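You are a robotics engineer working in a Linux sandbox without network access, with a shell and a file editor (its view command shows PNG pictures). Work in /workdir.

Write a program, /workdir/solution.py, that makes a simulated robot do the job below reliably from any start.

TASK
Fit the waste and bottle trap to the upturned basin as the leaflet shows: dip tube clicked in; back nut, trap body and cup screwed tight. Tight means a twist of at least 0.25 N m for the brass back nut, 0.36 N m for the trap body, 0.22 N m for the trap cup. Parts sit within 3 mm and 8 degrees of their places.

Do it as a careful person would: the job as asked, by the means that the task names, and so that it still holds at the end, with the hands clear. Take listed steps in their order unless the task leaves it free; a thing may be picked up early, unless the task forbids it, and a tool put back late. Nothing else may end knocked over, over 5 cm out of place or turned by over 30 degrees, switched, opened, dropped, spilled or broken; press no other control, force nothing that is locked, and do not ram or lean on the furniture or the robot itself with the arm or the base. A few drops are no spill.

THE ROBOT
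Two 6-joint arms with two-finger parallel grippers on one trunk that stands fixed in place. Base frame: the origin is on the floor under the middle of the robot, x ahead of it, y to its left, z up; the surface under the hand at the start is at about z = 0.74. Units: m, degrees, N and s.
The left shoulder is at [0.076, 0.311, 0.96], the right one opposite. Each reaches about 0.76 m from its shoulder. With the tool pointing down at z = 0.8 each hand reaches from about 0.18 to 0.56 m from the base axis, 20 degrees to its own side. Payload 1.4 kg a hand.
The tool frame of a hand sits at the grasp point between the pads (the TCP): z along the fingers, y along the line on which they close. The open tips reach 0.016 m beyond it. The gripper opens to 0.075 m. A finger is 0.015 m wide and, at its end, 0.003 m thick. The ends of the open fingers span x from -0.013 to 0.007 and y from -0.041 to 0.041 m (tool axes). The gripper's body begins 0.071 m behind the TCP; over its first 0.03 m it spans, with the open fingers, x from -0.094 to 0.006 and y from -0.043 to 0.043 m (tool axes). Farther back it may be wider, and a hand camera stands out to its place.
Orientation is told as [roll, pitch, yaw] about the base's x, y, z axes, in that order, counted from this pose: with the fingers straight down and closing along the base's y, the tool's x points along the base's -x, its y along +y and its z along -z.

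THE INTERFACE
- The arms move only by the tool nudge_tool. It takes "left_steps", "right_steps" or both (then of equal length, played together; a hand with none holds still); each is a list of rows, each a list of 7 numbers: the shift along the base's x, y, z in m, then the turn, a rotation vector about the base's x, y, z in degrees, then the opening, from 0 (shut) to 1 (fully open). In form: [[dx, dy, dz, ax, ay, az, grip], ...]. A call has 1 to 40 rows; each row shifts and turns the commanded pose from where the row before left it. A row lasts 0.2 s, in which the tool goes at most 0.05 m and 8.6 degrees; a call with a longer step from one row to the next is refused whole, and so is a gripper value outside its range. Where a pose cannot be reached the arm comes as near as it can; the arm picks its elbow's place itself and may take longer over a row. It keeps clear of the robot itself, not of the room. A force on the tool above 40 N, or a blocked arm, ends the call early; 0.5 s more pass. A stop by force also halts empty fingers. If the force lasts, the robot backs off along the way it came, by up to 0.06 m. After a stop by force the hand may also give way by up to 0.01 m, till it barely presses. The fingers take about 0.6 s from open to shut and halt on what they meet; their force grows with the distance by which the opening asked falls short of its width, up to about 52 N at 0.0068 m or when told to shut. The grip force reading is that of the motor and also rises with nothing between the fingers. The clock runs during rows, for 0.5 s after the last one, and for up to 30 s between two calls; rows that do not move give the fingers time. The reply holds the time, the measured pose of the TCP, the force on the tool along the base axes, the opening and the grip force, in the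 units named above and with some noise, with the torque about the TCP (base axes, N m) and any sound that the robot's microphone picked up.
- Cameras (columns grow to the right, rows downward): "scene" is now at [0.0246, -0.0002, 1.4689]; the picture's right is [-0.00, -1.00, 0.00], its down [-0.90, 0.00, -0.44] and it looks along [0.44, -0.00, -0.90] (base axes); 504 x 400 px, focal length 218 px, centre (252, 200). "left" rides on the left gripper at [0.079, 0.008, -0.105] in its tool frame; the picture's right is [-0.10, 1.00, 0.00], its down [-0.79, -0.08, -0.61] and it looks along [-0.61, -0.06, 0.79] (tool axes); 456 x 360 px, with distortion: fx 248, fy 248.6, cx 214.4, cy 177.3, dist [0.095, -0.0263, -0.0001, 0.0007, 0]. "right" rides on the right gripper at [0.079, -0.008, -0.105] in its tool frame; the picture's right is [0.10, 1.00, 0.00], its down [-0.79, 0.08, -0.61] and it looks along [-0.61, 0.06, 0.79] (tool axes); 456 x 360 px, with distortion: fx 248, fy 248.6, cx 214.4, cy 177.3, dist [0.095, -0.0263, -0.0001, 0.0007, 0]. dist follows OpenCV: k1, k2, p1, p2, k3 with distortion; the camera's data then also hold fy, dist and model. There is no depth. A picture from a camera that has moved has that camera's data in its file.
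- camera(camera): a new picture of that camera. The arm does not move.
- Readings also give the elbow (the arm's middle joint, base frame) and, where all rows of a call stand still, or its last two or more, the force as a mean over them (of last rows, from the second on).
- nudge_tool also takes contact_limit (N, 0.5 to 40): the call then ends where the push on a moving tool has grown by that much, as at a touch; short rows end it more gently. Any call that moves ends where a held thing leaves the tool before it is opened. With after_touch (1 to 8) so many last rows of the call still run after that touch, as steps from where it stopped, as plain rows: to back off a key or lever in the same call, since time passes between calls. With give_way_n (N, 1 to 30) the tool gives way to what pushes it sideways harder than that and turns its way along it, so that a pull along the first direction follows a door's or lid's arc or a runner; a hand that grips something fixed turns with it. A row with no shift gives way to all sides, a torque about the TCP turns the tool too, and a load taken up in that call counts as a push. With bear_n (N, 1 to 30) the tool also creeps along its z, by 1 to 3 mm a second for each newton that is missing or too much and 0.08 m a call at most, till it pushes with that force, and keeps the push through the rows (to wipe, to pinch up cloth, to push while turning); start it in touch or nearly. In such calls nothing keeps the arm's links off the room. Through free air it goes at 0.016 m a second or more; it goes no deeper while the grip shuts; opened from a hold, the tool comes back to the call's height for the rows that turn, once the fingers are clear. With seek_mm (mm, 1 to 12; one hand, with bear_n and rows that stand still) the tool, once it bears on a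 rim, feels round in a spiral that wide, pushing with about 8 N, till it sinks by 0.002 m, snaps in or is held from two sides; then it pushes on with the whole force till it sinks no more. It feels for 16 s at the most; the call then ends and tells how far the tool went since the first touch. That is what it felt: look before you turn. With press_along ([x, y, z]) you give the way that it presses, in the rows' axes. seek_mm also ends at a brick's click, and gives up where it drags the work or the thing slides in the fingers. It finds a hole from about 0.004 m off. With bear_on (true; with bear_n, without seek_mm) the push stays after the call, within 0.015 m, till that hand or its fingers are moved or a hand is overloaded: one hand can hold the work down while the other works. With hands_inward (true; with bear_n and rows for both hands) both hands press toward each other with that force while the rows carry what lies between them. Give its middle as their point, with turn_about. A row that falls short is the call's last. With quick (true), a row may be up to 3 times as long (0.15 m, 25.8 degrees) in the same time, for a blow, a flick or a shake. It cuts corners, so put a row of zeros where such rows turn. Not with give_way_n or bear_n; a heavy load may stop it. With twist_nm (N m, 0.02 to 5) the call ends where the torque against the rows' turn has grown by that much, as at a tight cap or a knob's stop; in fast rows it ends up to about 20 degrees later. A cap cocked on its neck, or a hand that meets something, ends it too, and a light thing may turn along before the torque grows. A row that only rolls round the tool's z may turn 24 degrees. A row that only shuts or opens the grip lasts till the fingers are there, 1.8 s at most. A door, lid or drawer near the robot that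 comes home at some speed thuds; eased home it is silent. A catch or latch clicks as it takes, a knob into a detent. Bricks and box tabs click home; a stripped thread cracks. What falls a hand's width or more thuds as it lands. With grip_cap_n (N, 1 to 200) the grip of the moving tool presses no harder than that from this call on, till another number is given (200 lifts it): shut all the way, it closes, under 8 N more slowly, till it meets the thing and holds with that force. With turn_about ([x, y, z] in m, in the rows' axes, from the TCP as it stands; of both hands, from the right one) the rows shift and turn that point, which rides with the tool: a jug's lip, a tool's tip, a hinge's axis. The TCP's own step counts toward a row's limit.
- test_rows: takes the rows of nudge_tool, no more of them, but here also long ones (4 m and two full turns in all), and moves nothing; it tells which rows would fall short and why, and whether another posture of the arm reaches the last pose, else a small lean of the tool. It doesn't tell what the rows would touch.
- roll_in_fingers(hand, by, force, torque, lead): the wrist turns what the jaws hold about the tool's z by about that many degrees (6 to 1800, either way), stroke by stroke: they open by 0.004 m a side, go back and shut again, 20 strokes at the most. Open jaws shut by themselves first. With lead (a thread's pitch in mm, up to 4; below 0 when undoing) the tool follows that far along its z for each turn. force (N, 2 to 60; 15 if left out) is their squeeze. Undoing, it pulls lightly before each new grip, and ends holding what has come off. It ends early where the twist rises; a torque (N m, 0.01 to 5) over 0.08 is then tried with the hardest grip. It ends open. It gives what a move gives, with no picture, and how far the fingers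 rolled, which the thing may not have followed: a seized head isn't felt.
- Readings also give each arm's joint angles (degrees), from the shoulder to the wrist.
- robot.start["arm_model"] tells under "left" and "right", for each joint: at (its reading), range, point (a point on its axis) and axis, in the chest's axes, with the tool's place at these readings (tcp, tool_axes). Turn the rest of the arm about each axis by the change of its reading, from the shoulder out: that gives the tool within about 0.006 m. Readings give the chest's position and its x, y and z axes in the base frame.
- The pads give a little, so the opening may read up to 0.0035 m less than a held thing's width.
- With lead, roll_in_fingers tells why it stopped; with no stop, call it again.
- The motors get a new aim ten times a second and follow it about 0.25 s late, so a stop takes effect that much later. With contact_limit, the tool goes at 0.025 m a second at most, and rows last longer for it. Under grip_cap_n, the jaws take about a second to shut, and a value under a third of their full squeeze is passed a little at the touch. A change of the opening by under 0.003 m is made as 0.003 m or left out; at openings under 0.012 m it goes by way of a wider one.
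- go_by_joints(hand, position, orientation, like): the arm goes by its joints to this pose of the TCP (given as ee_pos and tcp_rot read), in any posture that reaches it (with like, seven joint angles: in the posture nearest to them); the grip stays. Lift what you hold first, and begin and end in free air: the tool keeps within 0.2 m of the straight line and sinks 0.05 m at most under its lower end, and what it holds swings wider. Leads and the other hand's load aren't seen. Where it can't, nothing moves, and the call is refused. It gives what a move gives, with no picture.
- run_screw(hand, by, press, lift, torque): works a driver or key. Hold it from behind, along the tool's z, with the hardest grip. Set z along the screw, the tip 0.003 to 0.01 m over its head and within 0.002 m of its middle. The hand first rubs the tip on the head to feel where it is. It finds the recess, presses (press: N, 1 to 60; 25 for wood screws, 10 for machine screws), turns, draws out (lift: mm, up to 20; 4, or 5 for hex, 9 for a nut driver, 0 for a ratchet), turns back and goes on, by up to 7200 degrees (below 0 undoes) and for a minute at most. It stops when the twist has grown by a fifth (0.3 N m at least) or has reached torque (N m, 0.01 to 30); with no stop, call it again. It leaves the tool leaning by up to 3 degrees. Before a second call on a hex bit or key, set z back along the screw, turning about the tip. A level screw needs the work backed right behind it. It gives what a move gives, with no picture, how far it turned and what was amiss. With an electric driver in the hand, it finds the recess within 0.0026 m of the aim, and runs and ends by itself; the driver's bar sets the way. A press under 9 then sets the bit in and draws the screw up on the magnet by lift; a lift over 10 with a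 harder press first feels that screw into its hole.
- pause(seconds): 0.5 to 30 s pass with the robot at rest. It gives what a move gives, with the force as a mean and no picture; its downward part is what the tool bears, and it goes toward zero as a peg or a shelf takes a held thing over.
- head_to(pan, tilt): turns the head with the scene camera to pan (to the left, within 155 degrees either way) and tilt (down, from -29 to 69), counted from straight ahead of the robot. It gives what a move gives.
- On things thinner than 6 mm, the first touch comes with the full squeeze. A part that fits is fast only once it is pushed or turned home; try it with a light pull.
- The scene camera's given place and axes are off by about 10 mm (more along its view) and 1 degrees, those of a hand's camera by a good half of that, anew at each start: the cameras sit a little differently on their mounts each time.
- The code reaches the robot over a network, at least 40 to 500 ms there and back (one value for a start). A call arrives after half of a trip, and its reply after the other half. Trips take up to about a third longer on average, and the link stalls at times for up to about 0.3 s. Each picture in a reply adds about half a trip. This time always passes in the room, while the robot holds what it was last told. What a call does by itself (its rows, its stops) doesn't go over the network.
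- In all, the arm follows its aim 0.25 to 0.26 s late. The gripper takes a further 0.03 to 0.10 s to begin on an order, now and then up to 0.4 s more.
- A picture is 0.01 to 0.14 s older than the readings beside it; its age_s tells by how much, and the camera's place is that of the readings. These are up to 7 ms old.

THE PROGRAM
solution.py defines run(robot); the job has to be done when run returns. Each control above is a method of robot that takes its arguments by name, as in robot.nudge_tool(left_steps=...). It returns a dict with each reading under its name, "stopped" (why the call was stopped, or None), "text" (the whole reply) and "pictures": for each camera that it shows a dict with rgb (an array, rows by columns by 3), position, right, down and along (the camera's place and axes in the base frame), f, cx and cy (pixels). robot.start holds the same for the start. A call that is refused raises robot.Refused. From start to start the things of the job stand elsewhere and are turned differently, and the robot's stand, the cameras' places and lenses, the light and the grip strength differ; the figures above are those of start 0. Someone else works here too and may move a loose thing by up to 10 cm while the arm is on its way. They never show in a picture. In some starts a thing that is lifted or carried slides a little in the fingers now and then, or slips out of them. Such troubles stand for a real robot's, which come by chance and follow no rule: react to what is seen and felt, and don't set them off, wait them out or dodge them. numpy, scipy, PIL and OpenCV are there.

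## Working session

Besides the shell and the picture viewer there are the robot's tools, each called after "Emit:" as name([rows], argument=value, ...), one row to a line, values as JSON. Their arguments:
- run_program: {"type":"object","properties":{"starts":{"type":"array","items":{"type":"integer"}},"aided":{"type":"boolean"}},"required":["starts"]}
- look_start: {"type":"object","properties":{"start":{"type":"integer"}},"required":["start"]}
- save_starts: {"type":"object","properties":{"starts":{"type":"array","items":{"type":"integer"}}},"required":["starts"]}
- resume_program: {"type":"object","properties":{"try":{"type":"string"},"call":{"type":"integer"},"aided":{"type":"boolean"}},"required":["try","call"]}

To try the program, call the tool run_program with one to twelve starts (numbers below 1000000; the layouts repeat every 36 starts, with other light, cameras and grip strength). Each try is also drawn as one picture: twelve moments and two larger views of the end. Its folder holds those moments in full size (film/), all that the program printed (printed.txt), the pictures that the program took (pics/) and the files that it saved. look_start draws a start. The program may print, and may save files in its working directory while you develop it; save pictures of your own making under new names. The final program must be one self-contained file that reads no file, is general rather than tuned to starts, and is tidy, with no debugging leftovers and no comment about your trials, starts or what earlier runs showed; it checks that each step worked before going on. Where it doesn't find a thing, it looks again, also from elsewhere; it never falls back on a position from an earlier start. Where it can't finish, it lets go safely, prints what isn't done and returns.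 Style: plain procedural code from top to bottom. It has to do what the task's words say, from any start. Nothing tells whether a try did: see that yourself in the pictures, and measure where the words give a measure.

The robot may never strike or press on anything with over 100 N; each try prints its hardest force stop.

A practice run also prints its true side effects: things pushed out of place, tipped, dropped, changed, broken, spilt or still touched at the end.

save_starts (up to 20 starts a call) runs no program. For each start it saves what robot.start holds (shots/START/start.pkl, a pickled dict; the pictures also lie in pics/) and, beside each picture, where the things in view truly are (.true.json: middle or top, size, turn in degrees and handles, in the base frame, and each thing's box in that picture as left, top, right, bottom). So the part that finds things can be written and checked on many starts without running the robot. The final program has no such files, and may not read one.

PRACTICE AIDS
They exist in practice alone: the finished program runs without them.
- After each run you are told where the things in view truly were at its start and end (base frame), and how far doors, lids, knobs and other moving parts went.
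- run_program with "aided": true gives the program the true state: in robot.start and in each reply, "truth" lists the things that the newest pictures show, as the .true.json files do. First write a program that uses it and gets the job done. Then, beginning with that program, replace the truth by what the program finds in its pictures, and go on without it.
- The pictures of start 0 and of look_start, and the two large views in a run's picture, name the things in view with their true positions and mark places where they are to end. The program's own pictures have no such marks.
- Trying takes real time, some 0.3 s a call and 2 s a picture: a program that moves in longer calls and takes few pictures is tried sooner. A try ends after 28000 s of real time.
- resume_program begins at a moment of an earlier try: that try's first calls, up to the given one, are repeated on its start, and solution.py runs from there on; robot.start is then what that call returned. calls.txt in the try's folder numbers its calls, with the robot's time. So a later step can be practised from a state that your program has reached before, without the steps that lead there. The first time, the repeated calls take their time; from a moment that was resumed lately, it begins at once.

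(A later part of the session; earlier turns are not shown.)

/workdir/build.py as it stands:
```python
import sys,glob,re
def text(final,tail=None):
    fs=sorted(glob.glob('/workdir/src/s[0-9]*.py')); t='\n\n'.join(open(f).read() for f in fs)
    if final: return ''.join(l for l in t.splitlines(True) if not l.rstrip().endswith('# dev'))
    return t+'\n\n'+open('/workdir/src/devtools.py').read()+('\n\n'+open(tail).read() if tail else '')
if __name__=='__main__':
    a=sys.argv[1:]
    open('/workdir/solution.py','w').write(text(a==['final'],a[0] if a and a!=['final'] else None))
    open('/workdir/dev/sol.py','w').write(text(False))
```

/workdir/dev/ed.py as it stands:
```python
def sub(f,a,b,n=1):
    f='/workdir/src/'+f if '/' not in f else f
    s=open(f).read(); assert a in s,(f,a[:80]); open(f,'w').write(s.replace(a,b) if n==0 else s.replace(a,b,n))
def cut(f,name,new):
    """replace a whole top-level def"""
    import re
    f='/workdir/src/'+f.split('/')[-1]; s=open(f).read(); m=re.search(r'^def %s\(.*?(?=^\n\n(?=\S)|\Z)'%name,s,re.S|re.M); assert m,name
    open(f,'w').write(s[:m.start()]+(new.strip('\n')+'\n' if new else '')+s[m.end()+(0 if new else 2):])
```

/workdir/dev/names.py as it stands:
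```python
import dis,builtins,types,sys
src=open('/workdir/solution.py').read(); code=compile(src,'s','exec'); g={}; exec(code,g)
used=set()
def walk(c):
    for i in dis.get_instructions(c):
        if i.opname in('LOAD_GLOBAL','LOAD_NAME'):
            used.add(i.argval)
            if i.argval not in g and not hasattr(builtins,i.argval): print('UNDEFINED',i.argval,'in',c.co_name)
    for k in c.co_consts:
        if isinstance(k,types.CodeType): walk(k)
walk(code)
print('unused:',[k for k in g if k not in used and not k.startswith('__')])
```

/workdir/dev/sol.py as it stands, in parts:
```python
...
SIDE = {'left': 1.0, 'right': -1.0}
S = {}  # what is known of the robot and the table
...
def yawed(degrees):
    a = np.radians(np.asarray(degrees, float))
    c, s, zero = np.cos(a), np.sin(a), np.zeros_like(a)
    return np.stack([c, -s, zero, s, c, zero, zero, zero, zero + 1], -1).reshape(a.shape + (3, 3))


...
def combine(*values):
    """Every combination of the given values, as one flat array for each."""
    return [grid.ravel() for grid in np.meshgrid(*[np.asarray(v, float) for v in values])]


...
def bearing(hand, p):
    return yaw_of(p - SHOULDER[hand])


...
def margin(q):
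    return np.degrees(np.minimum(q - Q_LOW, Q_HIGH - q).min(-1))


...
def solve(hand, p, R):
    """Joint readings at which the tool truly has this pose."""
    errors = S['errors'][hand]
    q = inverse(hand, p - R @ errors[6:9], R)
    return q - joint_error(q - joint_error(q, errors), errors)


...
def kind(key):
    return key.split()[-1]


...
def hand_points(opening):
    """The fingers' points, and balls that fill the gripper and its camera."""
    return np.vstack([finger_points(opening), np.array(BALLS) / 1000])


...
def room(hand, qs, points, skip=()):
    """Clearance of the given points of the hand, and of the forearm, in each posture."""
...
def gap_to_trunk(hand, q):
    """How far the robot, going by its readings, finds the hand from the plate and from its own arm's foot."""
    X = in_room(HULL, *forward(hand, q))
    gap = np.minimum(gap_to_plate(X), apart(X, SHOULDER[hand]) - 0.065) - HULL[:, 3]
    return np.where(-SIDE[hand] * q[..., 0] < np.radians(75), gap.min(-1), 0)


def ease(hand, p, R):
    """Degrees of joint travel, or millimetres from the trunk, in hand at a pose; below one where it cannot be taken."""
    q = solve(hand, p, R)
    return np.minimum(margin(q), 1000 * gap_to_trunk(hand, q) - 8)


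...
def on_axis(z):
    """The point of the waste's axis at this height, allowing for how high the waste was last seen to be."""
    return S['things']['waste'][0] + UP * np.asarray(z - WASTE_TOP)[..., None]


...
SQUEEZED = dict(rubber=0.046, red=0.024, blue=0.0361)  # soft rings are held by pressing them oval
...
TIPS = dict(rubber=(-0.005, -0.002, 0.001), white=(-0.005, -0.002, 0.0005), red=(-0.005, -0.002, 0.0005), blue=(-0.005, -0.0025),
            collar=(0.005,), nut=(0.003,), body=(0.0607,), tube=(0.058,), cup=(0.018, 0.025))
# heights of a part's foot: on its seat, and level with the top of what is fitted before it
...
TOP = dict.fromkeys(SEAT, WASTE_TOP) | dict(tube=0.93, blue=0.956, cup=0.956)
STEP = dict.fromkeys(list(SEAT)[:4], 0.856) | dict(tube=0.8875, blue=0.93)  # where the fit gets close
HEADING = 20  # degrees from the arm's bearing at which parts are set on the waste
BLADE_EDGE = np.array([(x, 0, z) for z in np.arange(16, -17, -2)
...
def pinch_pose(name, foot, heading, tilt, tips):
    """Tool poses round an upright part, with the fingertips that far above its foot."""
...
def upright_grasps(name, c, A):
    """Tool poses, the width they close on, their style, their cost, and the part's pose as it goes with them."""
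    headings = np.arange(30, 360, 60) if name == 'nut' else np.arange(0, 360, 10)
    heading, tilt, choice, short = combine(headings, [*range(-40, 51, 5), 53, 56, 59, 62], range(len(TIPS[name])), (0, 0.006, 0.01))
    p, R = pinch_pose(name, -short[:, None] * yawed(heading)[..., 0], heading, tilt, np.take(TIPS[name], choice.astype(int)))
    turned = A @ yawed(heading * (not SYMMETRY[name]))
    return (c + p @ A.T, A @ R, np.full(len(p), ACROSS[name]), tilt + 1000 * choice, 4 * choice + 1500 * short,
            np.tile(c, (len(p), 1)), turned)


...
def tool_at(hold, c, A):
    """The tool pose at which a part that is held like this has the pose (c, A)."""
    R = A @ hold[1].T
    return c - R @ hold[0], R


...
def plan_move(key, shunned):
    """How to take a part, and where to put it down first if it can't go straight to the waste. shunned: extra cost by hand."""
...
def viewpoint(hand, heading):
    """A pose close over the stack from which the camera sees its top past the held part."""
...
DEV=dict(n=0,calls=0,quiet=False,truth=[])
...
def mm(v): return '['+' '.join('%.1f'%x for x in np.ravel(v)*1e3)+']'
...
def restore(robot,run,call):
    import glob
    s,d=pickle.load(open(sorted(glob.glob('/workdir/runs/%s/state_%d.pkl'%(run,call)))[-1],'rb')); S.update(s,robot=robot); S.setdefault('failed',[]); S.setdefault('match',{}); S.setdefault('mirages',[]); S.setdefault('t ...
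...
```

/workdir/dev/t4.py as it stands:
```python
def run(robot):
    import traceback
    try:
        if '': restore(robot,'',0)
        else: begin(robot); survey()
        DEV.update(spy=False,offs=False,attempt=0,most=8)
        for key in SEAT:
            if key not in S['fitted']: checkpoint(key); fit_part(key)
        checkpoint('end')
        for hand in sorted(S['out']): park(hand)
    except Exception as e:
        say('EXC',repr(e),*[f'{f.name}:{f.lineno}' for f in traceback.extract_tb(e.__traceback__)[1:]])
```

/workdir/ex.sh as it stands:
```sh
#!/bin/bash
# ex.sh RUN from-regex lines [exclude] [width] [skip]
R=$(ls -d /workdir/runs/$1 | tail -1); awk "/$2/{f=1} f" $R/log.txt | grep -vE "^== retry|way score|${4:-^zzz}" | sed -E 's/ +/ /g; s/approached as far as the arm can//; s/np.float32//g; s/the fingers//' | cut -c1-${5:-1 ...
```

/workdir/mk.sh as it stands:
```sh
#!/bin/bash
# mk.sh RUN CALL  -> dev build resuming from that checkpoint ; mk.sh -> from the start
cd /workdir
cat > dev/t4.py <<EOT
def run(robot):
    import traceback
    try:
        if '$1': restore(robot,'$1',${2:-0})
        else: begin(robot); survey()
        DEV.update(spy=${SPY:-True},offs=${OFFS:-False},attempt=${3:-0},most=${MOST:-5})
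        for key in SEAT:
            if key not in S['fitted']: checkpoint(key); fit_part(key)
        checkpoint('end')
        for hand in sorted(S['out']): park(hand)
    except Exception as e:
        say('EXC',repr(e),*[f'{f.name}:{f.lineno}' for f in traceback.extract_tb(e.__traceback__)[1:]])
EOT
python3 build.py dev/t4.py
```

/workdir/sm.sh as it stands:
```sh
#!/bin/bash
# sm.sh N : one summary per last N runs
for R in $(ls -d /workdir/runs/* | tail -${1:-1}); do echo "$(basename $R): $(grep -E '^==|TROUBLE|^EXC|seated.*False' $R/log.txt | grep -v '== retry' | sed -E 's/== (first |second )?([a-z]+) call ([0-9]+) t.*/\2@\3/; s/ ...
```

```bash
cd /workdir; cat > dev/j1.py <<'EOF'
from sol import *
restore(None,'093_start144',199); DEV['quiet']='print'; S['failed']=[]
c,A=S['things']['nut']
for hand in SIDE:
  for hd in (-122,-62,-2,58,118):
    out=[]
    for t in range(-45,1,5):
        p,R=pinch_pose('nut',c,np.array([hd+0.]),np.array([t+0.]),0.003); q=solve(hand,p,R)
        near,gr=room(hand,q,hand_points(0.07),['nut'])
        out.append('%d:m%.0f g%.0f n%.0f'%(t,margin(q)[0],gap_to_trunk(hand,q)[0]*1e3,near[0]*1e3))
    if any(int(o.split('m')[1].split()[0])>-3 for o in out): print(hand,hd,' | '.join(out))
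EOF
cd dev; python3 j1.py; grep -l "" ../runs/*_start{0,36,72,108}/log.txt 2>/dev/null | tail -4 | while read f; do echo $f; grep -A9 -m1 "== nut" $f | grep -E "plan|TROUBLE|held" | cut -c1-90; done
```

```text
left -122 -45:m9 g0 n-42 | -40:m16 g0 n-42 | -35:m22 g0 n-42 | -30:m28 g0 n-42 | -25:m34 g0 n-42 | -20:m39 g0 n-36 | -15:m44 g0 n-29 | -10:m49 g0 n-23 | -5:m53 g-61 n-17 | 0:m58 g-58 n-14
left -62 -45:m-24 g15 n13 | -40:m-15 g15 n13 | -35:m-1 g10 n9 | -30:m8 g6 n6 | -25:m17 g2 n3 | -20:m25 g-2 n2 | -15:m33 g-5 n1 | -10:m40 g-8 n1 | -5:m48 g-11 n2 | 0:m55 g-13 n0
left -2 -45:m14 g53 n-48 | -40:m20 g43 n-41 | -35:m26 g34 n-36 | -30:m31 g26 n-31 | -25:m36 g19 n-22 | -20:m41 g13 n-12 | -15:m46 g10 n-2 | -10:m50 g6 n8 | -5:m54 g2 n7 | 0:m58 g-4 n0
left 58 -45:m22 g23 n-10 | -40:m20 g19 n-8 | -35:m18 g15 n-5 | -30:m17 g11 n-3 | -25:m15 g8 n-1 | -20:m13 g4 n2 | -15:m11 g1 n1 | -10:m8 g-2 n1 | -5:m6 g-5 n2 | 0:m4 g-8 n0
right -62 -45:m15 g25 n17 | -40:m13 g20 n13 | -35:m12 g16 n9 | -30:m10 g12 n6 | -25:m8 g9 n3 | -20:m6 g5 n2 | -15:m4 g2 n1 | -10:m2 g-1 n1 | -5:m-1 g-4 n2 | 0:m-3 g-7 n0
right -2 -45:m16 g55 n-48 | -40:m22 g50 n-41 | -35:m27 g40 n-36 | -30:m32 g31 n-31 | -25:m37 g23 n-22 | -20:m42 g16 n-12 | -15:m46 g11 n-2 | -10:m50 g7 n8 | -5:m54 g1 n7 | 0:m57 g-5 n0
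right 58 -45:m-27 g22 n-10 | -40:m-9 g19 n-8 | -35:m0 g15 n-5 | -30:m9 g12 n-3 | -25:m17 g9 n-1 | -20:m24 g6 n2 | -15:m32 g2 n1 | -10:m39 g-0 n1 | -5:m47 g-3 n2 | 0:m54 g-6 n0
right 118 -45:m6 g0 n-42 | -40:m13 g0 n-42 | -35:m19 g0 n-42 | -30:m25 g0 n-42 | -25:m31 g0 n-42 | -20:m36 g0 n-36 | -15:m42 g0 n-29 | -10:m47 g-53 n-22 | -5:m52 g-51 n-15 | 0:m56 g-49 n-14
../runs/073_start0/log.txt
 plan nut right cost 4/1 tilt -30 hd -116 -> [260.0 -100.0] up
 plan nut right cost 5/3 tilt -20 hd -102 -> [440.0 -300.0] up
 plan nut right cost 6/4 tilt -10 hd -27 -> [440.0 -300.0] up
 plan nut right cost 10/8 tilt -15 hd -66 -> [440.0 -300.0] up
../runs/084_start0/log.txt
 plan nut right cost 3/1 tilt -20 hd -115 -> [440.0 -300.0] up
 plan nut right cost 7/4 tilt -10 hd -7 -> [440.0 -300.0] up
../runs/085_start0/log.txt
../runs/088_start0/log.txt
 plan nut right cost 7/5 tilt -15 hd -15 -> [440.0 -300.0] up
 plan nut right cost 10/8 tilt -15 hd -65 -> [440.0 -300.0] up
 TROUBLE the hand does not get down to the nut
 plan nut right cost 17/15 tilt -15 hd -66 -> [440.0 -300.0] up
```

```bash
cd /workdir; cat > dev/p1.py <<'EOF'
import sys; sys.path.insert(0,'dev')
from ed import *
sub('s5_grasp.py',"nut=(0.003,)","nut=(0.003, 0.0055)")
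sub('s5_grasp.py',"combine(headings, [*range(-40, 51, 5), 53, 56, 59, 62], range(len(TIPS[name])), (0, 0.006, 0.01))","combine(headings, TILTS, range(len(TIPS[name])), (0, 0.006, 0.01))")
sub('s5_grasp.py',"HEADING = 20 ","TILTS = [*range(-40, 51, 5), -17, -12.5, -7.5, 53, 56, 59, 62]\nHEADING = 20 ")
EOF
python3 dev/p1.py; python3 build.py final && python3 dev/names.py; cat > dev/j1.py <<'EOF'
from sol import *
restore(None,'093_start144',199); DEV['quiet']='print'; S['failed']=[]
for k in range(4):
    g,pl=plan_move('nut',dict.fromkeys(SIDE,0)); S['failed'].append(tool_at(g['hold'],*g['part'])[1])
    p,R=tool_at(g['hold'],*g['part']); print(p,room(g['hand'],solve(g['hand'],p[None],R[None]),hand_points(0.07),['nut']),ease(g['hand'],p,R))
EOF
cd dev; python3 j1.py; cd ..;  ./ex.sh 093_start137 '== blue' 60 'viewpoint|nothing|reanchor' 120 | grep -vE "held .* tip [0-4]\.[0-9] w [0-9.]+ $" | head -50
```

```text
unused: ['run']
 plan nut right cost 19/17 tilt -12 hd -68 -> [460.0 -320.0] up
[ 0.2067 -0.0062  0.7642] (array([0.0053]), array([0.0073])) 3.316625490666011
 plan nut right cost 25/23 tilt -12 hd -68 -> [460.0 -320.0] up
[ 0.2067 -0.0062  0.7642] (array([0.0053]), array([0.0073])) 3.316625490666011
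 plan nut right cost 31/29 tilt -12 hd -68 -> [460.0 -320.0] up
[ 0.2067 -0.0062  0.7642] (array([0.0053]), array([0.0073])) 3.316625490666011
 plan nut right cost 37/35 tilt -12 hd -68 -> [460.0 -320.0] up
[ 0.2067 -0.0062  0.7642] (array([0.0053]), array([0.0073])) 3.316625490666011
== blue call 761 t1966 14:12 cpu 93
 plan blue left cost 1/1 tilt 20 hd 67
 seen 134 blue 0.94 1.00 raw z 751.3 lean 1.4 [415.2 381.8 752.5] {off -6 5 -2 y-101/80}
 seen 135 blue 0.89 1.00 raw z 752.2 lean 1.4 [415.0 381.0 752.7] {off -6 4 -1 y-101/80}
 peek 136 closed {9 345 756 t0 y-102} foot 751.6 w 35.3 f 1.8
 stack 138 0.73 298 [-1.0 -1.8 -0.6] raw [-1.8 -2.0 -1.4] lean 0.9
 truly {-2 -2 959 t3 y158}
 stack 139 0.63 302 [3.1 2.1 0.6] raw [2.1 1.7 0.6] lean 1.1
 TROUBLE the blue did not go over
 held 140 0.00 [0.0 0.0 0.0] tip 0.0 w 35.0 unseen
 TROUBLE the blue slipped out of 
 stack 141 0.62 340 [-1.5 -1.4 -0.1] raw [-2.1 -1.3 -0.6] lean 1.2
 seated blue 141 False 0.30 [7.0 -6.9 -3.4] lean 1.8 {-1 -5 929 t21 y156} ((-0.043859363), (-0.16997528))
 stack 142 0.68 286 [0.1 -0.8 0.4] raw [-0.0 -1.8 0.3] lean 0.5
 seated blue 142 False 0.16 [-2.1 4.5 5.5] lean 4.9 {-1 -5 929 t21 y156} None
 stack 143 0.72 339 [-0.4 0.3 -0.1] raw [-1.1 0.2 -0.1] lean 0.6
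 seated blue 143 False 0.32 [-5.6 2.2 4.2] lean 2.2 {-1 -5 929 t21 y156} ((0.0016922951), (-0.04111147))
 find again blue [411.7 35.2 975.1] [409.2 36.7 959.4] [415.0 381.0 752.7]
 seen 144 blue 0.81 1.00 raw z 924.9 lean 18.9 [410.8 32.0 924.9] {off -1 4 -2 y156/-1}
 plan blue left cost 1/0 tilt 24 hd -5
 seen 145 blue 0.69 1.00 raw z 927.1 lean 20.3 [409.4 35.1 927.1] {off -3 7 -0 y156/-39}
 seen 146 blue 0.83 1.00 raw z 927.5 lean 20.1 [408.6 32.8 927.5] {off -4 5 0 y156/-39}
 truly {-3 -7 931 t17 y157}
 stack 147 0.64 220 [0.5 -0.2 -0.1] raw [-0.3 -0.4 -0.1] lean 0.8
 truly {3 -3 939 t4 y180}
 stack 149 0.65 285 [-0.3 0.5 -0.4] raw [-1.3 0.4 -0.4] lean 1.0
 truly {0 1 939 t1 y179}
 stack 151 0.62 271 [0.1 -0.0 -0.2] raw [-0.9 -0.1 -0.2] lean 1.0
 truly {-1 1 938 t2 y179}
 stack 153 0.64 267 [0.1 -0.1 -0.1] raw [-1.0 -0.2 -0.1] lean 1.0
 truly {4 0 938 t0 y179}
 stack 155 0.64 278 [-0.1 0.2 -0.1] raw [-1.1 0.0 -0.0] lean 1.0
 truly {-2 2 938 t1 y179}
 stack 157 0.63 266 [-0.0 -0.1 0.0] raw [-1.1 -0.1 0.1] lean 1.0
 truly {1 0 939 t2 y179}
 stack 159 0.64 278 [-0.0 0.1 0.2] raw [-1.0 0.1 0.2] lean 1.0
 truly {2 0 939 t1 y179}
 stack 161 0.66 275 [0.1 -0.1 -0.1] raw [-0.9 -0.1 -0.0] lean 1.0
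 truly {-2 2 939 t1 y180}
 stack 163 0.61 264 [0.0 0.1 -0.0] raw [-1.0 0.0 -0.0] lean 1.0
```

```bash
cd /workdir; SPY=False MOST=14 ./mk.sh; cat > dev/j1.py <<'EOF'
from sol import *
import re,glob
# offline smoke of the planner and viewpoint on a few states
for run,key in (('093_start133','first rubber'),('093_start133','red'),('093_start133','tube'),('093_start148','blue'),('093_start148','red'),('093_start152','cup'),('093_start152','collar')):
    L=open('/workdir/runs/%s/log.txt'%run).read(); m=re.findall(r'== %s call (\d+)'%key,L)
    if not m: continue
    restore(None,run,int(m[0])); DEV['quiet']='print'; S['failed']=[]
    g,pl=plan_move(key,dict.fromkeys(SIDE,0))
    if not pl:
        S['held'][g['hand']]=(key,*g['hold']); S['reply'][g['hand']+'_grip_width']=SQUEEZED.get(kind(key),g['across']); h=bearing(g['hand'],on_axis(0))+HEADING
        p,R=viewpoint(g['hand'],h); print(mm((p+R@g['hold'][0]-on_axis(TOP[key]))@yawed(h)))
    print('   was',re.findall(r' plan %s.*'%key,L)[0])
EOF
cd dev; python3 j1.py
```

```text
 plan first rubber left cost 1/1 tilt 15 hd 89
[-30.0 0.0 24.0]
   was  plan first rubber left cost 1/1 tilt 15 hd 89
 plan red left cost 2/2 tilt 15 hd 82
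[20.0 0.0 24.0]
   was  plan red left cost 2/2 tilt 15 hd 82
 plan tube right cost 5/3 tilt -32 hd -6 -> [260.0 -80.0] up
   was  plan tube right cost 4/2 tilt -32 hd -6 -> [260.0 -80.0] up
 plan red right cost 15/3 tilt 50 hd -2
[0.0 0.0 34.0]
   was  plan red right cost 15/3 tilt 50 hd -2
 plan cup right cost 1/0 tilt 25 hd 3
    viewpoint [-30.0 60.0 24.0] hidden 0.08 slant 43
[-30.0 60.0 24.0]
   was  plan cup right cost 1/0 tilt 25 hd 3
 plan collar right cost 3/0 tilt 30 hd 25
[20.0 -15.0 24.0]
   was  plan collar right cost 3/0 tilt 30 hd 25
```

Emit:
run_program(starts=[216,220,217,221,223,226,227,228,229,237,238,239], aided=true)

```text
start 216: the program ran to its end; ended at 2599 s after 980 calls; force stops 0; side effects: none; picture: runs/097_start216/film.png
truly, at the start (base frame, m): upturned steel basin middle [0.422, 0.043, 0.806], turned -89.0 degrees; thick rubber washer middle [0.347, 0.449, 0.757], turned -87.0 degrees; grey overflow collar middle [0.349, -0.194, 0.75], turned 37.0 degrees; thick rubber washer middle [0.356, 0.269, 0.757], turned -87.0 degrees; white plastic washer middle [0.351, 0.359, 0.755], turned -87.0 degrees; small red washer middle [0.446, 0.313, 0.755], turned -87.0 degrees; blue sealing ring middle [0.441, 0.413, 0.756], turned -87.0 degrees; brass back nut middle [0.208, -0.005, 0.745], turned -32.0 degrees; trap body middle [0.466, -0.178, 0.766], turned -84.0 degrees; grey dip tube middle [0.359, -0.393, 0.756], turned -20.0 degrees; trap cup middle [0.473, -0.427, 0.764], turned -47.0 degrees; washer board middle [0.397, 0.361, 0.747], turned -87.0 degrees
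truly, at the end (base frame, m): upturned steel basin middle [0.425, 0.047, 0.806], turned -90.0 degrees; grey overflow collar middle [0.433, 0.055, 0.826], turned 50.0 degrees; small red washer middle [0.446, 0.313, 0.755], turned -87.0 degrees; blue sealing ring middle [0.435, 0.412, 0.756], turned -87.0 degrees; brass back nut middle [0.207, 0.001, 0.745], turned -2.0 degrees; trap body middle [0.466, -0.178, 0.766], turned -84.0 degrees; grey dip tube middle [0.359, -0.393, 0.756], turned -20.0 degrees; trap cup middle [0.501, -0.519, 0.764], turned -46.0 degrees; washer board middle [0.398, 0.361, 0.747], turned -87.0 degrees

start 220: the program ran to its end; ended at 4633 s after 1923 calls; force stops 0; side effects: none; picture: runs/097_start220/film.png
truly, at the start (base frame, m): upturned steel basin middle [0.62, -0.152, 0.806], turned -14.0 degrees; thick rubber washer middle [0.351, 0.461, 0.757], turned -115.0 degrees; grey overflow collar middle [0.351, -0.443, 0.75], turned 47.0 degrees; thick rubber washer middle [0.273, 0.298, 0.757], turned -115.0 degrees; white plastic washer middle [0.312, 0.38, 0.755], turned -115.0 degrees; small red washer middle [0.373, 0.295, 0.755], turned -115.0 degrees; blue sealing ring middle [0.416, 0.385, 0.756], turned -115.0 degrees; brass back nut middle [0.257, -0.334, 0.745], turned 80.0 degrees; trap body middle [0.506, -0.396, 0.766], turned 105.0 degrees; grey dip tube middle [0.372, -0.111, 0.756], turned 60.0 degrees; trap cup middle [0.234, -0.114, 0.764], turned 76.0 degrees; washer board middle [0.353, 0.36, 0.747], turned -115.0 degrees; trap leaflet middle [0.646, 0.316, 0.873], turned -89.0 degrees
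truly, at the end (base frame, m): upturned steel basin middle [0.607, -0.154, 0.806], turned -16.0 degrees; grey overflow collar middle [0.617, -0.148, 0.826], turned 29.0 degrees; blue sealing ring middle [0.607, -0.154, 0.92], turned -105.0 degrees; brass back nut middle [0.607, -0.154, 0.85], turned -137.0 degrees; trap body middle [0.608, -0.168, 0.895], turned -86.0 degrees; grey dip tube middle [0.607, -0.154, 0.916], turned -150.0 degrees; trap cup middle [0.607, -0.154, 0.945], turned 137.0 degrees; blue taped plastic pipe middle [0.368, -0.565, 0.792], turned -90.0 degrees; red taped copper pipe middle [0.368, -0.615, 0.792], turned -90.0 degrees; long copper pipe middle [0.432, -0.565, 0.804], turned -90.0 degrees; washer board middle [0.353, 0.36, 0.747], turned -115.0 degrees; grey blanking plug middle [0.368, -0.665, 0.769], turned -90.0 degrees; long plastic pipe middle [0.432, -0.615, 0.804], turned -90.0 degrees; pipe stand middle [0.4, -0.64, 0.753], turned -90.0 degrees; red taped plastic pipe middle [0.432, -0.665, 0.786], turned -90.0 degrees

start 217: the program ran to its end; ended at 2672 s after 998 calls; force stops 0; side effects: none; picture: runs/097_start217/film.png
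truly, at the start (base frame, m): upturned steel basin middle [0.516, 0.041, 0.806], turned -91.0 degrees; thick rubber washer middle [0.553, 0.432, 0.757], turned -83.0 degrees; grey overflow collar middle [0.357, -0.256, 0.75], turned 54.0 degrees; thick rubber washer middle [0.575, 0.253, 0.757], turned -83.0 degrees; white plastic washer middle [0.564, 0.342, 0.755], turned -83.0 degrees; small red washer middle [0.662, 0.304, 0.755], turned -83.0 degrees; blue sealing ring middle [0.649, 0.403, 0.756], turned -83.0 degrees; brass back nut middle [0.645, -0.15, 0.745], turned 26.0 degrees; trap body middle [0.413, -0.399, 0.766], turned -173.0 degrees; grey dip tube middle [0.536, -0.318, 0.756], turned 127.0 degrees; trap cup middle [0.505, -0.152, 0.764], turned -9.0 degrees; washer board middle [0.61, 0.348, 0.747], turned -83.0 degrees
truly, at the end (base frame, m): upturned steel basin middle [0.51, 0.039, 0.806], turned -92.0 degrees; grey overflow collar middle [0.514, 0.05, 0.826], turned 69.0 degrees; blue sealing ring middle [0.51, 0.04, 0.92], turned -128.0 degrees; brass back nut middle [0.51, 0.039, 0.85], turned 69.0 degrees; trap body middle [0.517, 0.027, 0.895], turned -59.0 degrees; trap cup middle [0.51, 0.039, 0.945], turned -5.0 degrees; blue taped plastic pipe middle [0.468, -0.565, 0.792], turned -90.0 degrees; red taped copper pipe middle [0.468, -0.615, 0.792], turned -90.0 degrees

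start 221: the program ran to its end; ended at 5159 s after 1883 calls; force stops 0; side effects: none; picture: runs/097_start221/film.png
truly, at the start (base frame, m): upturned steel basin middle [0.53, 0.04, 0.806], turned -90.0 degrees; thick rubber washer middle [0.436, 0.466, 0.757], turned -82.0 degrees; grey overflow collar middle [0.341, 0.056, 0.75], turned -117.0 degrees; thick rubber washer middle [0.462, 0.288, 0.757], turned -82.0 degrees; white plastic washer middle [0.449, 0.377, 0.755], turned -82.0 degrees; small red washer middle [0.547, 0.34, 0.755], turned -82.0 degrees; blue sealing ring middle [0.533, 0.439, 0.756], turned -82.0 degrees; brass back nut middle [0.576, -0.366, 0.745], turned 90.0 degrees; trap body middle [0.46, -0.196, 0.766], turned -91.0 degrees; grey dip tube middle [0.372, -0.435, 0.756], turned -100.0 degrees; trap cup middle [0.465, -0.287, 0.764], turned 129.0 degrees; washer board middle [0.494, 0.383, 0.747], turned -82.0 degrees
truly, at the end (base frame, m): upturned steel basin middle [0.524, 0.038, 0.806], turned -91.0 degrees; thick rubber washer middle [0.355, -0.048, 0.743], turned 107.0 degrees; grey overflow collar middle [0.525, 0.026, 0.826], turned -86.0 degrees; blue sealing ring middle [0.524, 0.037, 0.92], turned 140.0 degrees; brass back nut middle [0.524, 0.038, 0.85], turned 136.0 degrees; trap body middle [0.513, 0.028, 0.895], turned -137.0 degrees; trap cup middle [0.524, 0.038, 0.945], turned 170.0 degrees; blue taped plastic pipe middle [0.468, -0.565, 0.792], turned -90.0 degrees; red taped copper pipe middle [0.468, -0.615, 0.792], turned -90.0 degrees; grey blanking plug middle [0.468, -0.665, 0.769], turned -90.0 degrees

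start 223: the program ran to its end; ended at 2218 s after 911 calls; force stops 0; side effects: none; picture: runs/097_start223/film.png
truly, at the start (base frame, m): upturned steel basin middle [0.438, -0.062, 0.806], turned 1.0 degrees; thick rubber washer middle [0.349, 0.32, 0.757], turned -97.0 degrees; grey overflow collar middle [0.404, -0.545, 0.75], turned -115.0 degrees; thick rubber washer middle [0.327, 0.142, 0.757], turned -97.0 degrees; white plastic washer middle [0.338, 0.231, 0.755], turned -97.0 degrees; small red washer middle [0.423, 0.17, 0.755], turned -97.0 degrees; blue sealing ring middle [0.435, 0.269, 0.756], turned -97.0 degrees; brass back nut middle [0.588, -0.265, 0.745], turned -30.0 degrees; trap body middle [0.527, -0.482, 0.766], turned 70.0 degrees; grey dip tube middle [0.451, -0.281, 0.756], turned -55.0 degrees; trap cup middle [0.507, -0.376, 0.764], turned -61.0 degrees; blue taped plastic pipe middle [0.418, -0.665, 0.792], turned -90.0 degrees; washer board middle [0.384, 0.225, 0.747], turned -97.0 degrees; red taped copper pipe middle [0.418, -0.715, 0.792], turned -90.0 degrees; long copper pipe middle [0.482, -0.665, 0.804], turned -90.0 degrees; long plastic pipe middle [0.482, -0.715, 0.804], turned -90.0 degrees
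truly, at the end (base frame, m): upturned steel basin middle [0.437, -0.061, 0.806], turned 0.0 degrees; thick rubber washer middle [0.438, -0.061, 0.839], turned 124.0 degrees; grey overflow collar middle [0.447, -0.068, 0.826], turned -33.0 degrees; white plastic washer middle [0.438, -0.061, 0.843], turned -58.0 degrees; small red washer middle [0.487, -0.03, 0.811], turned -120.0 degrees; blue sealing ring middle [0.437, -0.062, 0.92], turned 137.0 degrees; brass back nut middle [0.437, -0.061, 0.85], turned 17.0 degrees; trap body middle [0.451, -0.065, 0.895], turned -16.0 degrees; grey dip tube middle [0.437, -0.061, 0.916], turned -63.0 degrees; trap cup middle [0.437, -0.061, 0.945], turned -12.0 degrees; blue taped plastic pipe middle [0.418, -0.665, 0.792], turned -90.0 degrees; red taped copper pipe middle [0.418, -0.715, 0.792], turned -90.0 degrees; long copper pipe middle [0.482, -0.665, 0.804], turned -90.0 degrees; thread tape spool middle [0.4, 0.72, 0.748], turned -90.0 degrees; washer board middle [0.384, 0.225, 0.747], turned -97.0 degrees

start 226: the program ran to its end; ended at 2636 s after 1056 calls; force stops 0; side effects: none; picture: runs/097_start226/film.png
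truly, at the start (base frame, m): upturned steel basin middle [0.371, -0.024, 0.806], turned -90.0 degrees; thick rubber washer middle [0.301, 0.345, 0.757], turned -89.0 degrees; grey overflow collar middle [0.204, -0.226, 0.75], turned 131.0 degrees; thick rubber washer middle [0.303, 0.165, 0.757], turned -89.0 degrees; white plastic washer middle [0.302, 0.255, 0.755], turned -89.0 degrees; small red washer middle [0.394, 0.206, 0.755], turned -89.0 degrees; blue sealing ring middle [0.393, 0.306, 0.756], turned -89.0 degrees; brass back nut middle [0.229, -0.378, 0.745], turned 89.0 degrees; trap body middle [0.36, -0.298, 0.766], turned -65.0 degrees; grey dip tube middle [0.399, -0.467, 0.756], turned -137.0 degrees; trap cup middle [0.473, -0.227, 0.764], turned -160.0 degrees; washer board middle [0.348, 0.255, 0.747], turned -89.0 degrees
truly, at the end (base frame, m): upturned steel basin middle [0.357, -0.031, 0.806], turned -99.0 degrees; thick rubber washer middle [0.356, -0.031, 0.839], turned 112.0 degrees; grey overflow collar middle [0.345, -0.031, 0.826], turned -180.0 degrees; thick rubber washer middle [0.357, -0.031, 0.813], turned -158.0 degrees; white plastic washer middle [0.357, -0.031, 0.843], turned -70.0 degrees; blue sealing ring middle [0.357, -0.031, 0.92], turned -63.0 degrees; brass back nut middle [0.357, -0.031, 0.85], turned 125.0 degrees; trap body middle [0.371, -0.034, 0.895], turned -14.0 degrees; grey dip tube middle [0.357, -0.031, 0.916], turned 131.0 degrees; trap cup middle [0.357, -0.031, 0.945], turned -124.0 degrees; blue taped plastic pipe middle [0.318, -0.615, 0.792], turned -90.0 degrees; red taped copper pipe middle [0.318, -0.665, 0.792], turned -90.0 degrees; long copper pipe middle [0.382, -0.615, 0.804], turned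 -90.0 degrees; long plastic pipe middle [0.382, -0.665, 0.804], turned -90.0 degrees; grey blanking plug middle [0.318, -0.715, 0.769], turned -90.0 degrees; pipe stand middle [0.35, -0.69, 0.753], turned -90.0 degrees

start 227: the program ran to its end; ended at 2319 s after 1003 calls; force stops 0; side effects: none; picture: runs/097_start227/film.png
truly, at the start (base frame, m): upturned steel basin middle [0.373, 0.032, 0.806], turned -88.0 degrees; thick rubber washer middle [0.252, 0.466, 0.757], turned -86.0 degrees; grey overflow collar middle [0.352, -0.19, 0.75], turned 79.0 degrees; thick rubber washer middle [0.266, 0.287, 0.757], turned -86.0 degrees; white plastic washer middle [0.259, 0.376, 0.755], turned -86.0 degrees; small red washer middle [0.354, 0.333, 0.755], turned -86.0 degrees; blue sealing ring middle [0.347, 0.433, 0.756], turned -86.0 degrees; brass back nut middle [0.231, -0.208, 0.745], turned 179.0 degrees; trap body middle [0.353, -0.428, 0.766], turned 173.0 degrees; grey dip tube middle [0.504, -0.187, 0.756], turned 93.0 degrees; trap cup middle [0.549, -0.312, 0.764], turned 81.0 degrees; washer board middle [0.305, 0.38, 0.747], turned -86.0 degrees; blue taped plastic pipe middle [0.318, -0.565, 0.792], turned -90.0 degrees
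truly, at the end (base frame, m): upturned steel basin middle [0.367, 0.029, 0.806], turned -90.0 degrees; thick rubber washer middle [0.367, 0.029, 0.839], turned 129.0 degrees; grey overflow collar middle [0.368, 0.04, 0.826], turned 80.0 degrees; thick rubber washer middle [0.367, 0.029, 0.813], turned -60.0 degrees; white plastic washer middle [0.366, 0.029, 0.843], turned 126.0 degrees; small red washer middle [0.423, -0.001, 0.811], turned 95.0 degrees; blue sealing ring middle [0.366, 0.028, 0.92], turned 142.0 degrees; brass back nut middle [0.367, 0.029, 0.85], turned -160.0 degrees; trap body middle [0.378, 0.02, 0.895], turned -36.0 degrees; grey dip tube middle [0.367, 0.029, 0.916], turned -75.0 degrees; trap cup middle [0.367, 0.029, 0.945], turned 136.0 degrees; blue taped plastic pipe middle [0.318, -0.565, 0.792], turned -90.0 degrees; red taped copper pipe middle [0.318, -0.615, 0.792], turned -90.0 degrees; long copper pipe middle [0.382, -0.565, 0.804], turned -90.0 degrees; long plastic pipe middle [0.382, -0.615, 0.804], turned -90.0 degrees; washer board middle [0.302, 0.377, 0.747], turned -85.0 degrees

start 228: the program ran to its end; ended at 2200 s after 927 calls; force stops 1, the hardest at 40 N; side effects: none; picture: runs/097_start228/film.png
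truly, at the start (base frame, m): upturned steel basin middle [0.471, 0.047, 0.806], turned -91.0 degrees; thick rubber washer middle [0.485, 0.479, 0.757], turned -125.0 degrees; grey overflow collar middle [0.362, -0.313, 0.75], turned -155.0 degrees; thick rubber washer middle [0.383, 0.331, 0.757], turned -125.0 degrees; white plastic washer middle [0.434, 0.405, 0.755], turned -125.0 degrees; small red washer middle [0.481, 0.311, 0.755], turned -125.0 degrees; brass back nut middle [0.552, -0.231, 0.745], turned -140.0 degrees; trap body middle [0.271, 0.102, 0.766], turned -99.0 degrees; grey dip tube middle [0.688, -0.299, 0.756], turned -11.0 degrees; trap cup middle [0.436, -0.174, 0.764], turned 101.0 degrees; blue taped plastic pipe middle [0.418, -0.565, 0.792], turned -90.0 degrees; long copper pipe middle [0.482, -0.565, 0.804], turned -90.0 degrees; red taped copper pipe middle [0.418, -0.615, 0.792], turned -90.0 degrees; washer board middle [0.472, 0.379, 0.747], turned -125.0 degrees; long plastic pipe middle [0.482, -0.615, 0.804], turned -90.0 degrees; grey blanking plug middle [0.418, -0.665, 0.769], turned -90.0 degrees
truly, at the end (base frame, m): upturned steel basin middle [0.47, 0.047, 0.806], turned -92.0 degrees; grey overflow collar middle [0.463, 0.038, 0.826], turned -134.0 degrees; blue sealing ring middle [0.471, 0.046, 0.92], turned 139.0 degrees; brass back nut middle [0.47, 0.047, 0.85], turned -105.0 degrees; trap body middle [0.459, 0.037, 0.895], turned -140.0 degrees; trap cup middle [0.47, 0.047, 0.945], turned 120.0 degrees; blue taped plastic pipe middle [0.418, -0.565, 0.792], turned -90.0 degrees; red taped copper pipe middle [0.418, -0.615, 0.792], turned -90.0 degrees; long copper pipe middle [0.482, -0.565, 0.804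], turned -90.0 degrees; grey blanking plug middle [0.418, -0.665, 0.769], turned -90.0 degrees; long plastic pipe middle [0.482, -0.615, 0.804], turned -90.0 degrees; washer board middle [0.471, 0.379, 0.747], turned -125.0 degrees; pipe stand middle [0.45, -0.64, 0.753], turned -90.0 degrees

start 229: the program ran to its end; ended at 2363 s after 940 calls; force stops 0; side effects: none; picture: runs/097_start229/film.png
truly, at the start (base frame, m): upturned steel basin middle [0.466, 0.077, 0.806], turned -90.0 degrees; thick rubber washer middle [0.398, 0.525, 0.757], turned -97.0 degrees; grey overflow collar middle [0.761, -0.136, 0.75], turned 5.0 degrees; thick rubber washer middle [0.375, 0.347, 0.757], turned -97.0 degrees; white plastic washer middle [0.386, 0.436, 0.755], turned -97.0 degrees; small red washer middle [0.472, 0.375, 0.755], turned -97.0 degrees; blue sealing ring middle [0.484, 0.474, 0.756], turned -97.0 degrees; brass back nut middle [0.512, -0.286, 0.745], turned 165.0 degrees; trap body middle [0.532, -0.166, 0.766], turned 165.0 degrees; grey dip tube middle [0.267, -0.191, 0.756], turned 25.0 degrees; trap cup middle [0.448, -0.381, 0.764], turned 148.0 degrees; blue taped plastic pipe middle [0.418, -0.515, 0.792], turned -90.0 degrees; red taped copper pipe middle [0.418, -0.565, 0.792], turned -90.0 degrees; long copper pipe middle [0.482, -0.515, 0.804], turned -90.0 degrees; long plastic pipe middle [0.482, -0.565, 0.804], turned -90.0 degrees; grey blanking plug middle [0.418, -0.615, 0.769], turned -90.0 degrees
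truly, at the end (base frame, m): upturned steel basin middle [0.458, 0.08, 0.806], turned -92.0 degrees; grey overflow collar middle [0.469, 0.082, 0.826], turned 8.0 degrees; blue sealing ring middle [0.458, 0.08, 0.92], turned 154.0 degrees; brass back nut middle [0.458, 0.08, 0.85], turned -118.0 degrees; trap body middle [0.468, 0.07, 0.895], turned -46.0 degrees; trap cup middle [0.458, 0.08, 0.945], turned -151.0 degrees; blue taped plastic pipe middle [0.418, -0.515, 0.792], turned -90.0 degrees; red taped copper pipe middle [0.418, -0.565, 0.792], turned -90.0 degrees; grey blanking plug middle [0.418, -0.615, 0.769], turned -90.0 degrees; washer board middle [0.427, 0.431, 0.747], turned -96.0 degrees; long copper pipe middle [0.482, -0.515, 0.804], turned -90.0 degrees; long plastic pipe middle [0.482, -0.565, 0.804], turned -90.0 degrees; pipe stand middle [0.45, -0.59, 0.753], turned -90.0 degrees; red taped plastic pipe middle [0.482, -0.615, 0.786], turned -90.0 degrees

start 237: the program ran to its end; ended at 2410 s after 1044 calls; force stops 0; side effects: none; picture: runs/097_start237/film.png
truly, at the start (base frame, m): upturned steel basin middle [0.48, 0.09, 0.806], turned -90.0 degrees; thick rubber washer middle [0.39, 0.529, 0.757], turned -109.0 degrees; grey overflow collar middle [0.286, 0.205, 0.75], turned 29.0 degrees; thick rubber washer middle [0.331, 0.358, 0.757], turned -109.0 degrees; white plastic washer middle [0.36, 0.443, 0.755], turned -109.0 degrees; small red washer middle [0.431, 0.366, 0.755], turned -109.0 degrees; blue sealing ring middle [0.464, 0.461, 0.756], turned -109.0 degrees; brass back nut middle [0.321, -0.317, 0.745], turned -107.0 degrees; trap body middle [0.738, -0.055, 0.766], turned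 67.0 degrees; grey dip tube middle [0.501, -0.374, 0.756], turned 74.0 degrees; trap cup middle [0.641, -0.2, 0.764], turned 163.0 degrees; blue taped plastic pipe middle [0.418, -0.515, 0.792], turned -90.0 degrees; red taped copper pipe middle [0.418, -0.565, 0.792], turned -90.0 degrees; long plastic pipe middle [0.482, -0.565, 0.804], turned -90.0 degrees; washer board middle [0.404, 0.428, 0.747], turned -109.0 degrees; grey blanking plug middle [0.418, -0.615, 0.769], turned -90.0 degrees
truly, at the end (base frame, m): upturned steel basin middle [0.477, 0.094, 0.806], turned -90.0 degrees; grey overflow collar middle [0.476, 0.106, 0.826], turned 90.0 degrees; blue sealing ring middle [0.477, 0.094, 0.92], turned 162.0 degrees; brass back nut middle [0.477, 0.094, 0.85], turned -54.0 degrees; trap body middle [0.463, 0.097, 0.895], turned 169.0 degrees; trap cup middle [0.477, 0.094, 0.945], turned -153.0 degrees; blue taped plastic pipe middle [0.418, -0.515, 0.792], turned -90.0 degrees; red taped copper pipe middle [0.418, -0.565, 0.792], turned -90.0 degrees; grey blanking plug middle [0.418, -0.615, 0.769], turned -90.0 degrees; long copper pipe middle [0.482, -0.515, 0.804], turned -90.0 degrees; long plastic pipe middle [0.482, -0.565, 0.804], turned -90.0 degrees; washer board middle [0.404, 0.428, 0.747], turned -109.0 degrees; pipe stand middle [0.45, -0.59, 0.753], turned -90.0 degrees; red taped plastic pipe middle [0.482, -0.615, 0.786], turned -90.0 degrees

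start 238: the program ran to its end; ended at 2354 s after 968 calls; force stops 0; side effects: none; picture: runs/097_start238/film.png
truly, at the start (base frame, m): upturned steel basin middle [0.355, 0.149, 0.806], turned -85.0 degrees; thick rubber washer middle [0.294, 0.542, 0.757], turned -85.0 degrees; grey overflow collar middle [0.434, -0.111, 0.75], turned 18.0 degrees; thick rubber washer middle [0.309, 0.362, 0.757], turned -85.0 degrees; white plastic washer middle [0.302, 0.452, 0.755], turned -85.0 degrees; small red washer middle [0.398, 0.41, 0.755], turned -85.0 degrees; blue sealing ring middle [0.389, 0.509, 0.756], turned -85.0 degrees; brass back nut middle [0.256, -0.305, 0.745], turned 40.0 degrees; trap body middle [0.578, -0.056, 0.766], turned 0.0 degrees; grey dip tube middle [0.371, -0.301, 0.756], turned -44.0 degrees; trap cup middle [0.686, -0.18, 0.764], turned -152.0 degrees; blue taped plastic pipe middle [0.368, -0.465, 0.792], turned -90.0 degrees; long copper pipe middle [0.432, -0.465, 0.804], turned -90.0 degrees; red taped copper pipe middle [0.368, -0.515, 0.792], turned -90.0 degrees; grey blanking plug middle [0.368, -0.565, 0.769], turned -90.0 degrees; pipe stand middle [0.4, -0.54, 0.753], turned -90.0 degrees
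truly, at the end (base frame, m): upturned steel basin middle [0.349, 0.151, 0.806], turned -86.0 degrees; grey overflow collar middle [0.361, 0.153, 0.826], turned 4.0 degrees; blue sealing ring middle [0.349, 0.151, 0.92], turned 150.0 degrees; brass back nut middle [0.349, 0.151, 0.85], turned 24.0 degrees; trap body middle [0.361, 0.144, 0.895], turned -32.0 degrees; trap cup middle [0.349, 0.151, 0.945], turned -100.0 degrees; red taped copper pipe middle [0.368, -0.515, 0.792], turned -90.0 degrees; blue taped plastic pipe middle [0.368, -0.465, 0.792], turned -90.0 degrees; grey blanking plug middle [0.368, -0.565, 0.769], turned -90.0 degrees; washer board middle [0.348, 0.457, 0.747], turned -88.0 degrees; long plastic pipe middle [0.432, -0.515, 0.804], turned -90.0 degrees; long copper pipe middle [0.432, -0.465, 0.804], turned -90.0 degrees; pipe stand middle [0.4, -0.54, 0.753], turned -90.0 degrees; red taped plastic pipe middle [0.432, -0.565, 0.786], turned -90.0 degrees

start 239: the program ran to its end; ended at 4201 s after 1491 calls; force stops 0; side effects: none; picture: runs/097_start239/film.png
truly, at the start (base frame, m): upturned steel basin middle [0.522, 0.018, 0.806], turned -91.0 degrees; thick rubber washer middle [0.447, 0.464, 0.757], turned -85.0 degrees; grey overflow collar middle [0.723, -0.104, 0.75], turned -154.0 degrees; thick rubber washer middle [0.463, 0.285, 0.757], turned -85.0 degrees; white plastic washer middle [0.455, 0.375, 0.755], turned -85.0 degrees; small red washer middle [0.551, 0.333, 0.755], turned -85.0 degrees; blue sealing ring middle [0.543, 0.432, 0.756], turned -85.0 degrees; brass back nut middle [0.497, -0.434, 0.745], turned -41.0 degrees; trap body middle [0.323, 0.091, 0.766], turned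 101.0 degrees; grey dip tube middle [0.409, -0.206, 0.756], turned -155.0 degrees; trap cup middle [0.764, -0.282, 0.764], turned -58.0 degrees; blue taped plastic pipe middle [0.468, -0.565, 0.792], turned -90.0 degrees; red taped copper pipe middle [0.468, -0.615, 0.792], turned -90.0 degrees; long copper pipe middle [0.532, -0.565, 0.804], turned -90.0 degrees; grey blanking plug middle [0.468, -0.665, 0.769], turned -90.0 degrees; washer board middle [0.501, 0.379, 0.747], turned -85.0 degrees
truly, at the end (base frame, m): upturned steel basin middle [0.502, 0.029, 0.806], turned -89.0 degrees; grey overflow collar middle [0.493, 0.021, 0.826], turned -137.0 degrees; blue sealing ring middle [0.502, 0.029, 0.92], turned 153.0 degrees; brass back nut middle [0.502, 0.029, 0.85], turned 10.0 degrees; trap body middle [0.491, 0.02, 0.895], turned -137.0 degrees; trap cup middle [0.502, 0.029, 0.945], turned -2.0 degrees; blue taped plastic pipe middle [0.468, -0.565, 0.792], turned -90.0 degrees; red taped copper pipe middle [0.468, -0.615, 0.792], turned -90.0 degrees
```

```bash
cd /workdir; ./sm.sh 12 700 | sed -E 's/(rubber|collar|white|nut|red|body|tube|blue|cup)@[0-9]+ /\1 /g'; for R in $(ls -d runs/* | tail -12); do grep glance $R/log.txt | sed -E 's/ +glance [0-9]+ //; s/ y-?[0-9]+//; s/pinched [0-9.]+/p/' | tr '\n' ' '; echo; done
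```

```text
097_start216: rubber collar rubber white <white slipped> 3x<unseated> <white is no longer under the hand> 3x<unseated> <white is no longer under the hand> 3x<unseated> <white does not stay where it is seen> 3x<unseated> <white is no longer under the hand> <fingers missed the white> <white is no longer under the hand> <white does not stay where it is seen> nut <nut does not stay where it is seen> <hand does not get down to the nut> <nut does not stay where it is seen> <fingers missed the nut> <hand does not get down to the nut> 2x<fingers missed the nut> <nut does not stay where it is seen> 3x<fingers missed the nut> 2x<nut does not stay where it is seen> <nut slipped> EXC InterruptedErro
097_start217: rubber collar rubber white nut red body tube blue cup end@996 
097_start220: rubber collar rubber <second rubber was held too loosely> white <fingers missed the white> nut <nut has slid in the fingers> red body tube <tube has slid in the fingers> <tube does not go down> blue <blue slipped> 3x<blue was held too loosely> <blue did not go over> <blue slipped> 3x<unseated> <blue does not go down> <blue slipped> 3x<unseated> <blue slipped> 3x<unseated> cup end@1921 
097_start221: rubber <first rubber has slid in the fingers> collar rubber white 6x<unseated> <fingers missed the white> <white has slid in the fingers> <unseated> nut red <red slipped> body <body slipped> 5x<unseated> <body did not catch its thread> 6x<unseated> tube 3x<tube does not go down> <tube did not click in> blue <blue slipped> cup end@1881 
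097_start223: rubber collar rubber white <white has slid in the fingers> nut <nut slipped> red body tube blue cup end@909 
097_start226: rubber collar 3x<collar does not stay where it is seen> rubber white nut red 6x<unseated> <red was held too loosely> body tube blue <blue slipped> cup end@1054 
097_start227: rubber collar rubber white nut 2x<fingers missed the nut> red <red slipped> 3x<unseated> body tube blue 2x<blue slipped> <blue did not go over> cup end@1001 
097_start228: rubber collar rubber white nut red body tube blue cup end@925 
097_start229: rubber collar rubber white nut <nut has slid in the fingers> red body tube blue 2x<blue slipped> cup end@938 
097_start237: rubber collar rubber white nut <hand does not get down to the nut> red body <hand does not get down to the body> tube blue <blue slipped> <blue did not go over> <blue slipped> 3x<unseated> cup end@1042 
097_start238: rubber collar rubber <second rubber slipped> white nut red <red slipped> 6x<unseated> body tube <unseated> blue cup end@966 
097_start239: rubber collar rubber <second rubber was held too loosely> <second rubber slipped> 4x<second rubber did not go over> <second rubber has slid in the fingers> <second rubber slipped> 3x<unseated> white nut red 2x<red slipped> body tube blue <blue slipped> cup 2x<cup did not catch its thread> end@1489 

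laid {5 -1 880 t1} free {5 -1 872 t6} p {3 1 872 t5} p {0 0 870 t0} 
laid {-1 1 877 t6} free {0 1 871 t1} p {1 0 870 t0} p {0 0 871 t0} 
laid {4 1 874 t1} free {4 1 872 t5} p {4 1 872 t5} p {0 1 870 t0} laid {1 1 881 t2} free {0 1 870 t0} p {1 1 870 t0} p {0 1 870 t0} 
laid {4 -1 875 t2} free {6 2 872 t9} p {8 1 871 t13} p {22 2 879 t89} 
laid {1 -1 879 t3} free {10 16 866 t40} p {-12 56 811 t180} p {-12 56 811 t180} laid {2 -2 876 t179} free {0 -7 872 t171} p {1 0 870 t180} p {1 0 870 t180} 
laid {3 -2 875 t1} free {11 4 870 t17} p {10 0 871 t14} p {12 -1 871 t50} 
laid {2 -1 875 t1} free {1 -1 870 t0} p {1 -1 870 t0} p {0 0 870 t0} 
laid {1 0 874 t1} free {0 -1 871 t1} p {0 1 870 t0} p {0 1 870 t0} 
laid {2 0 880 t2} free {2 0 871 t3} p {1 1 870 t0} p {0 0 870 t0} 
laid {2 -1 875 t2} free {2 -10 871 t20} p {4 -13 869 t38} p {4 -13 869 t37} laid {0 0 879 t1} free {0 0 870 t0} p {0 0 870 t0} p {0 0 870 t0} 
laid {4 -2 879 t177} free {4 -6 871 t169} p {-1 0 870 t180} p {0 0 870 t180} 
```

```bash
cd /workdir; cat > dev/j7.py <<'EOF'
import glob,re
Z={'first rubber':813,'collar':826,'second rubber':839,'white':843,'nut':850,'red':870,'body':895,'tube':916,'blue':920,'cup':945}
for f in sorted(glob.glob('/workdir/runs/0[89]*/log.txt')+glob.glob('/workdir/runs/1*/log.txt')):
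    run=f.split('/')[-2]
    if run<'084': continue
    for l in open(f):
        m=re.match(r' seated (.*?) (\d+) True (\S+) (\[.*?\]) lean (\S+) (?:\{(-?\d+) (-?\d+) (\d+) t(\d+))?',l)
        if not m: continue
        k=m[1]
        if m[6] is None: bad=k not in('',) and 'unseen'
        else:
            x,y,z,t=map(int,m.groups()[5:]); r=(x*x+y*y)**.5; t=min(t,180-t)
            bad=(r>(18 if k in('collar','body') else 3) or abs(z-Z[k])>(1.5 if k not in('nut','body','cup') else 11) or t>4) and '%d %d %d t%d'%(x,y,z,t)
        if bad: print(run,k,m[2],m[3],m[4],m[5],bad)
EOF
python3 dev/j7.py
```

```text
084_start21 blue 143 0.70 [0.5 -2.1 -0.6] 4.0 -3 -3 929 t19
088_start34 red 132 0.46 [0.4 -0.4 0.3] 3.2 4 0 872 t5
090_start37 white 58 0.34 [6.6 -0.7 0.5] 1.2 1 0 851 t15
090_start41 second rubber 47 0.39 [4.6 -0.6 -1.4] 2.3 1 -1 850 t20
090_start59 blue 169 0.43 [0.6 2.7 0.8] 2.9 -3 0 929 t19
091_start110 blue 178 0.61 [0.1 0.5 -0.5] 3.4 -3 1 929 t19
091_start132 blue 133 0.44 [1.7 1.5 3.4] 5.4 -1 0 928 t16
097_start221 white 120 0.31 [0.4 0.8 1.1] 2.2 1 0 849 t21
097_start221 red 187 0.42 [-2.1 -0.0 -1.6] 3.0 -7 3 871 t11
097_start223 red 86 0.30 [8.0 2.7 -2.8] 0.3 12 1 872 t51
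097_start227 red 98 0.37 [-0.4 1.5 -0.5] 4.7 12 -1 871 t50
```

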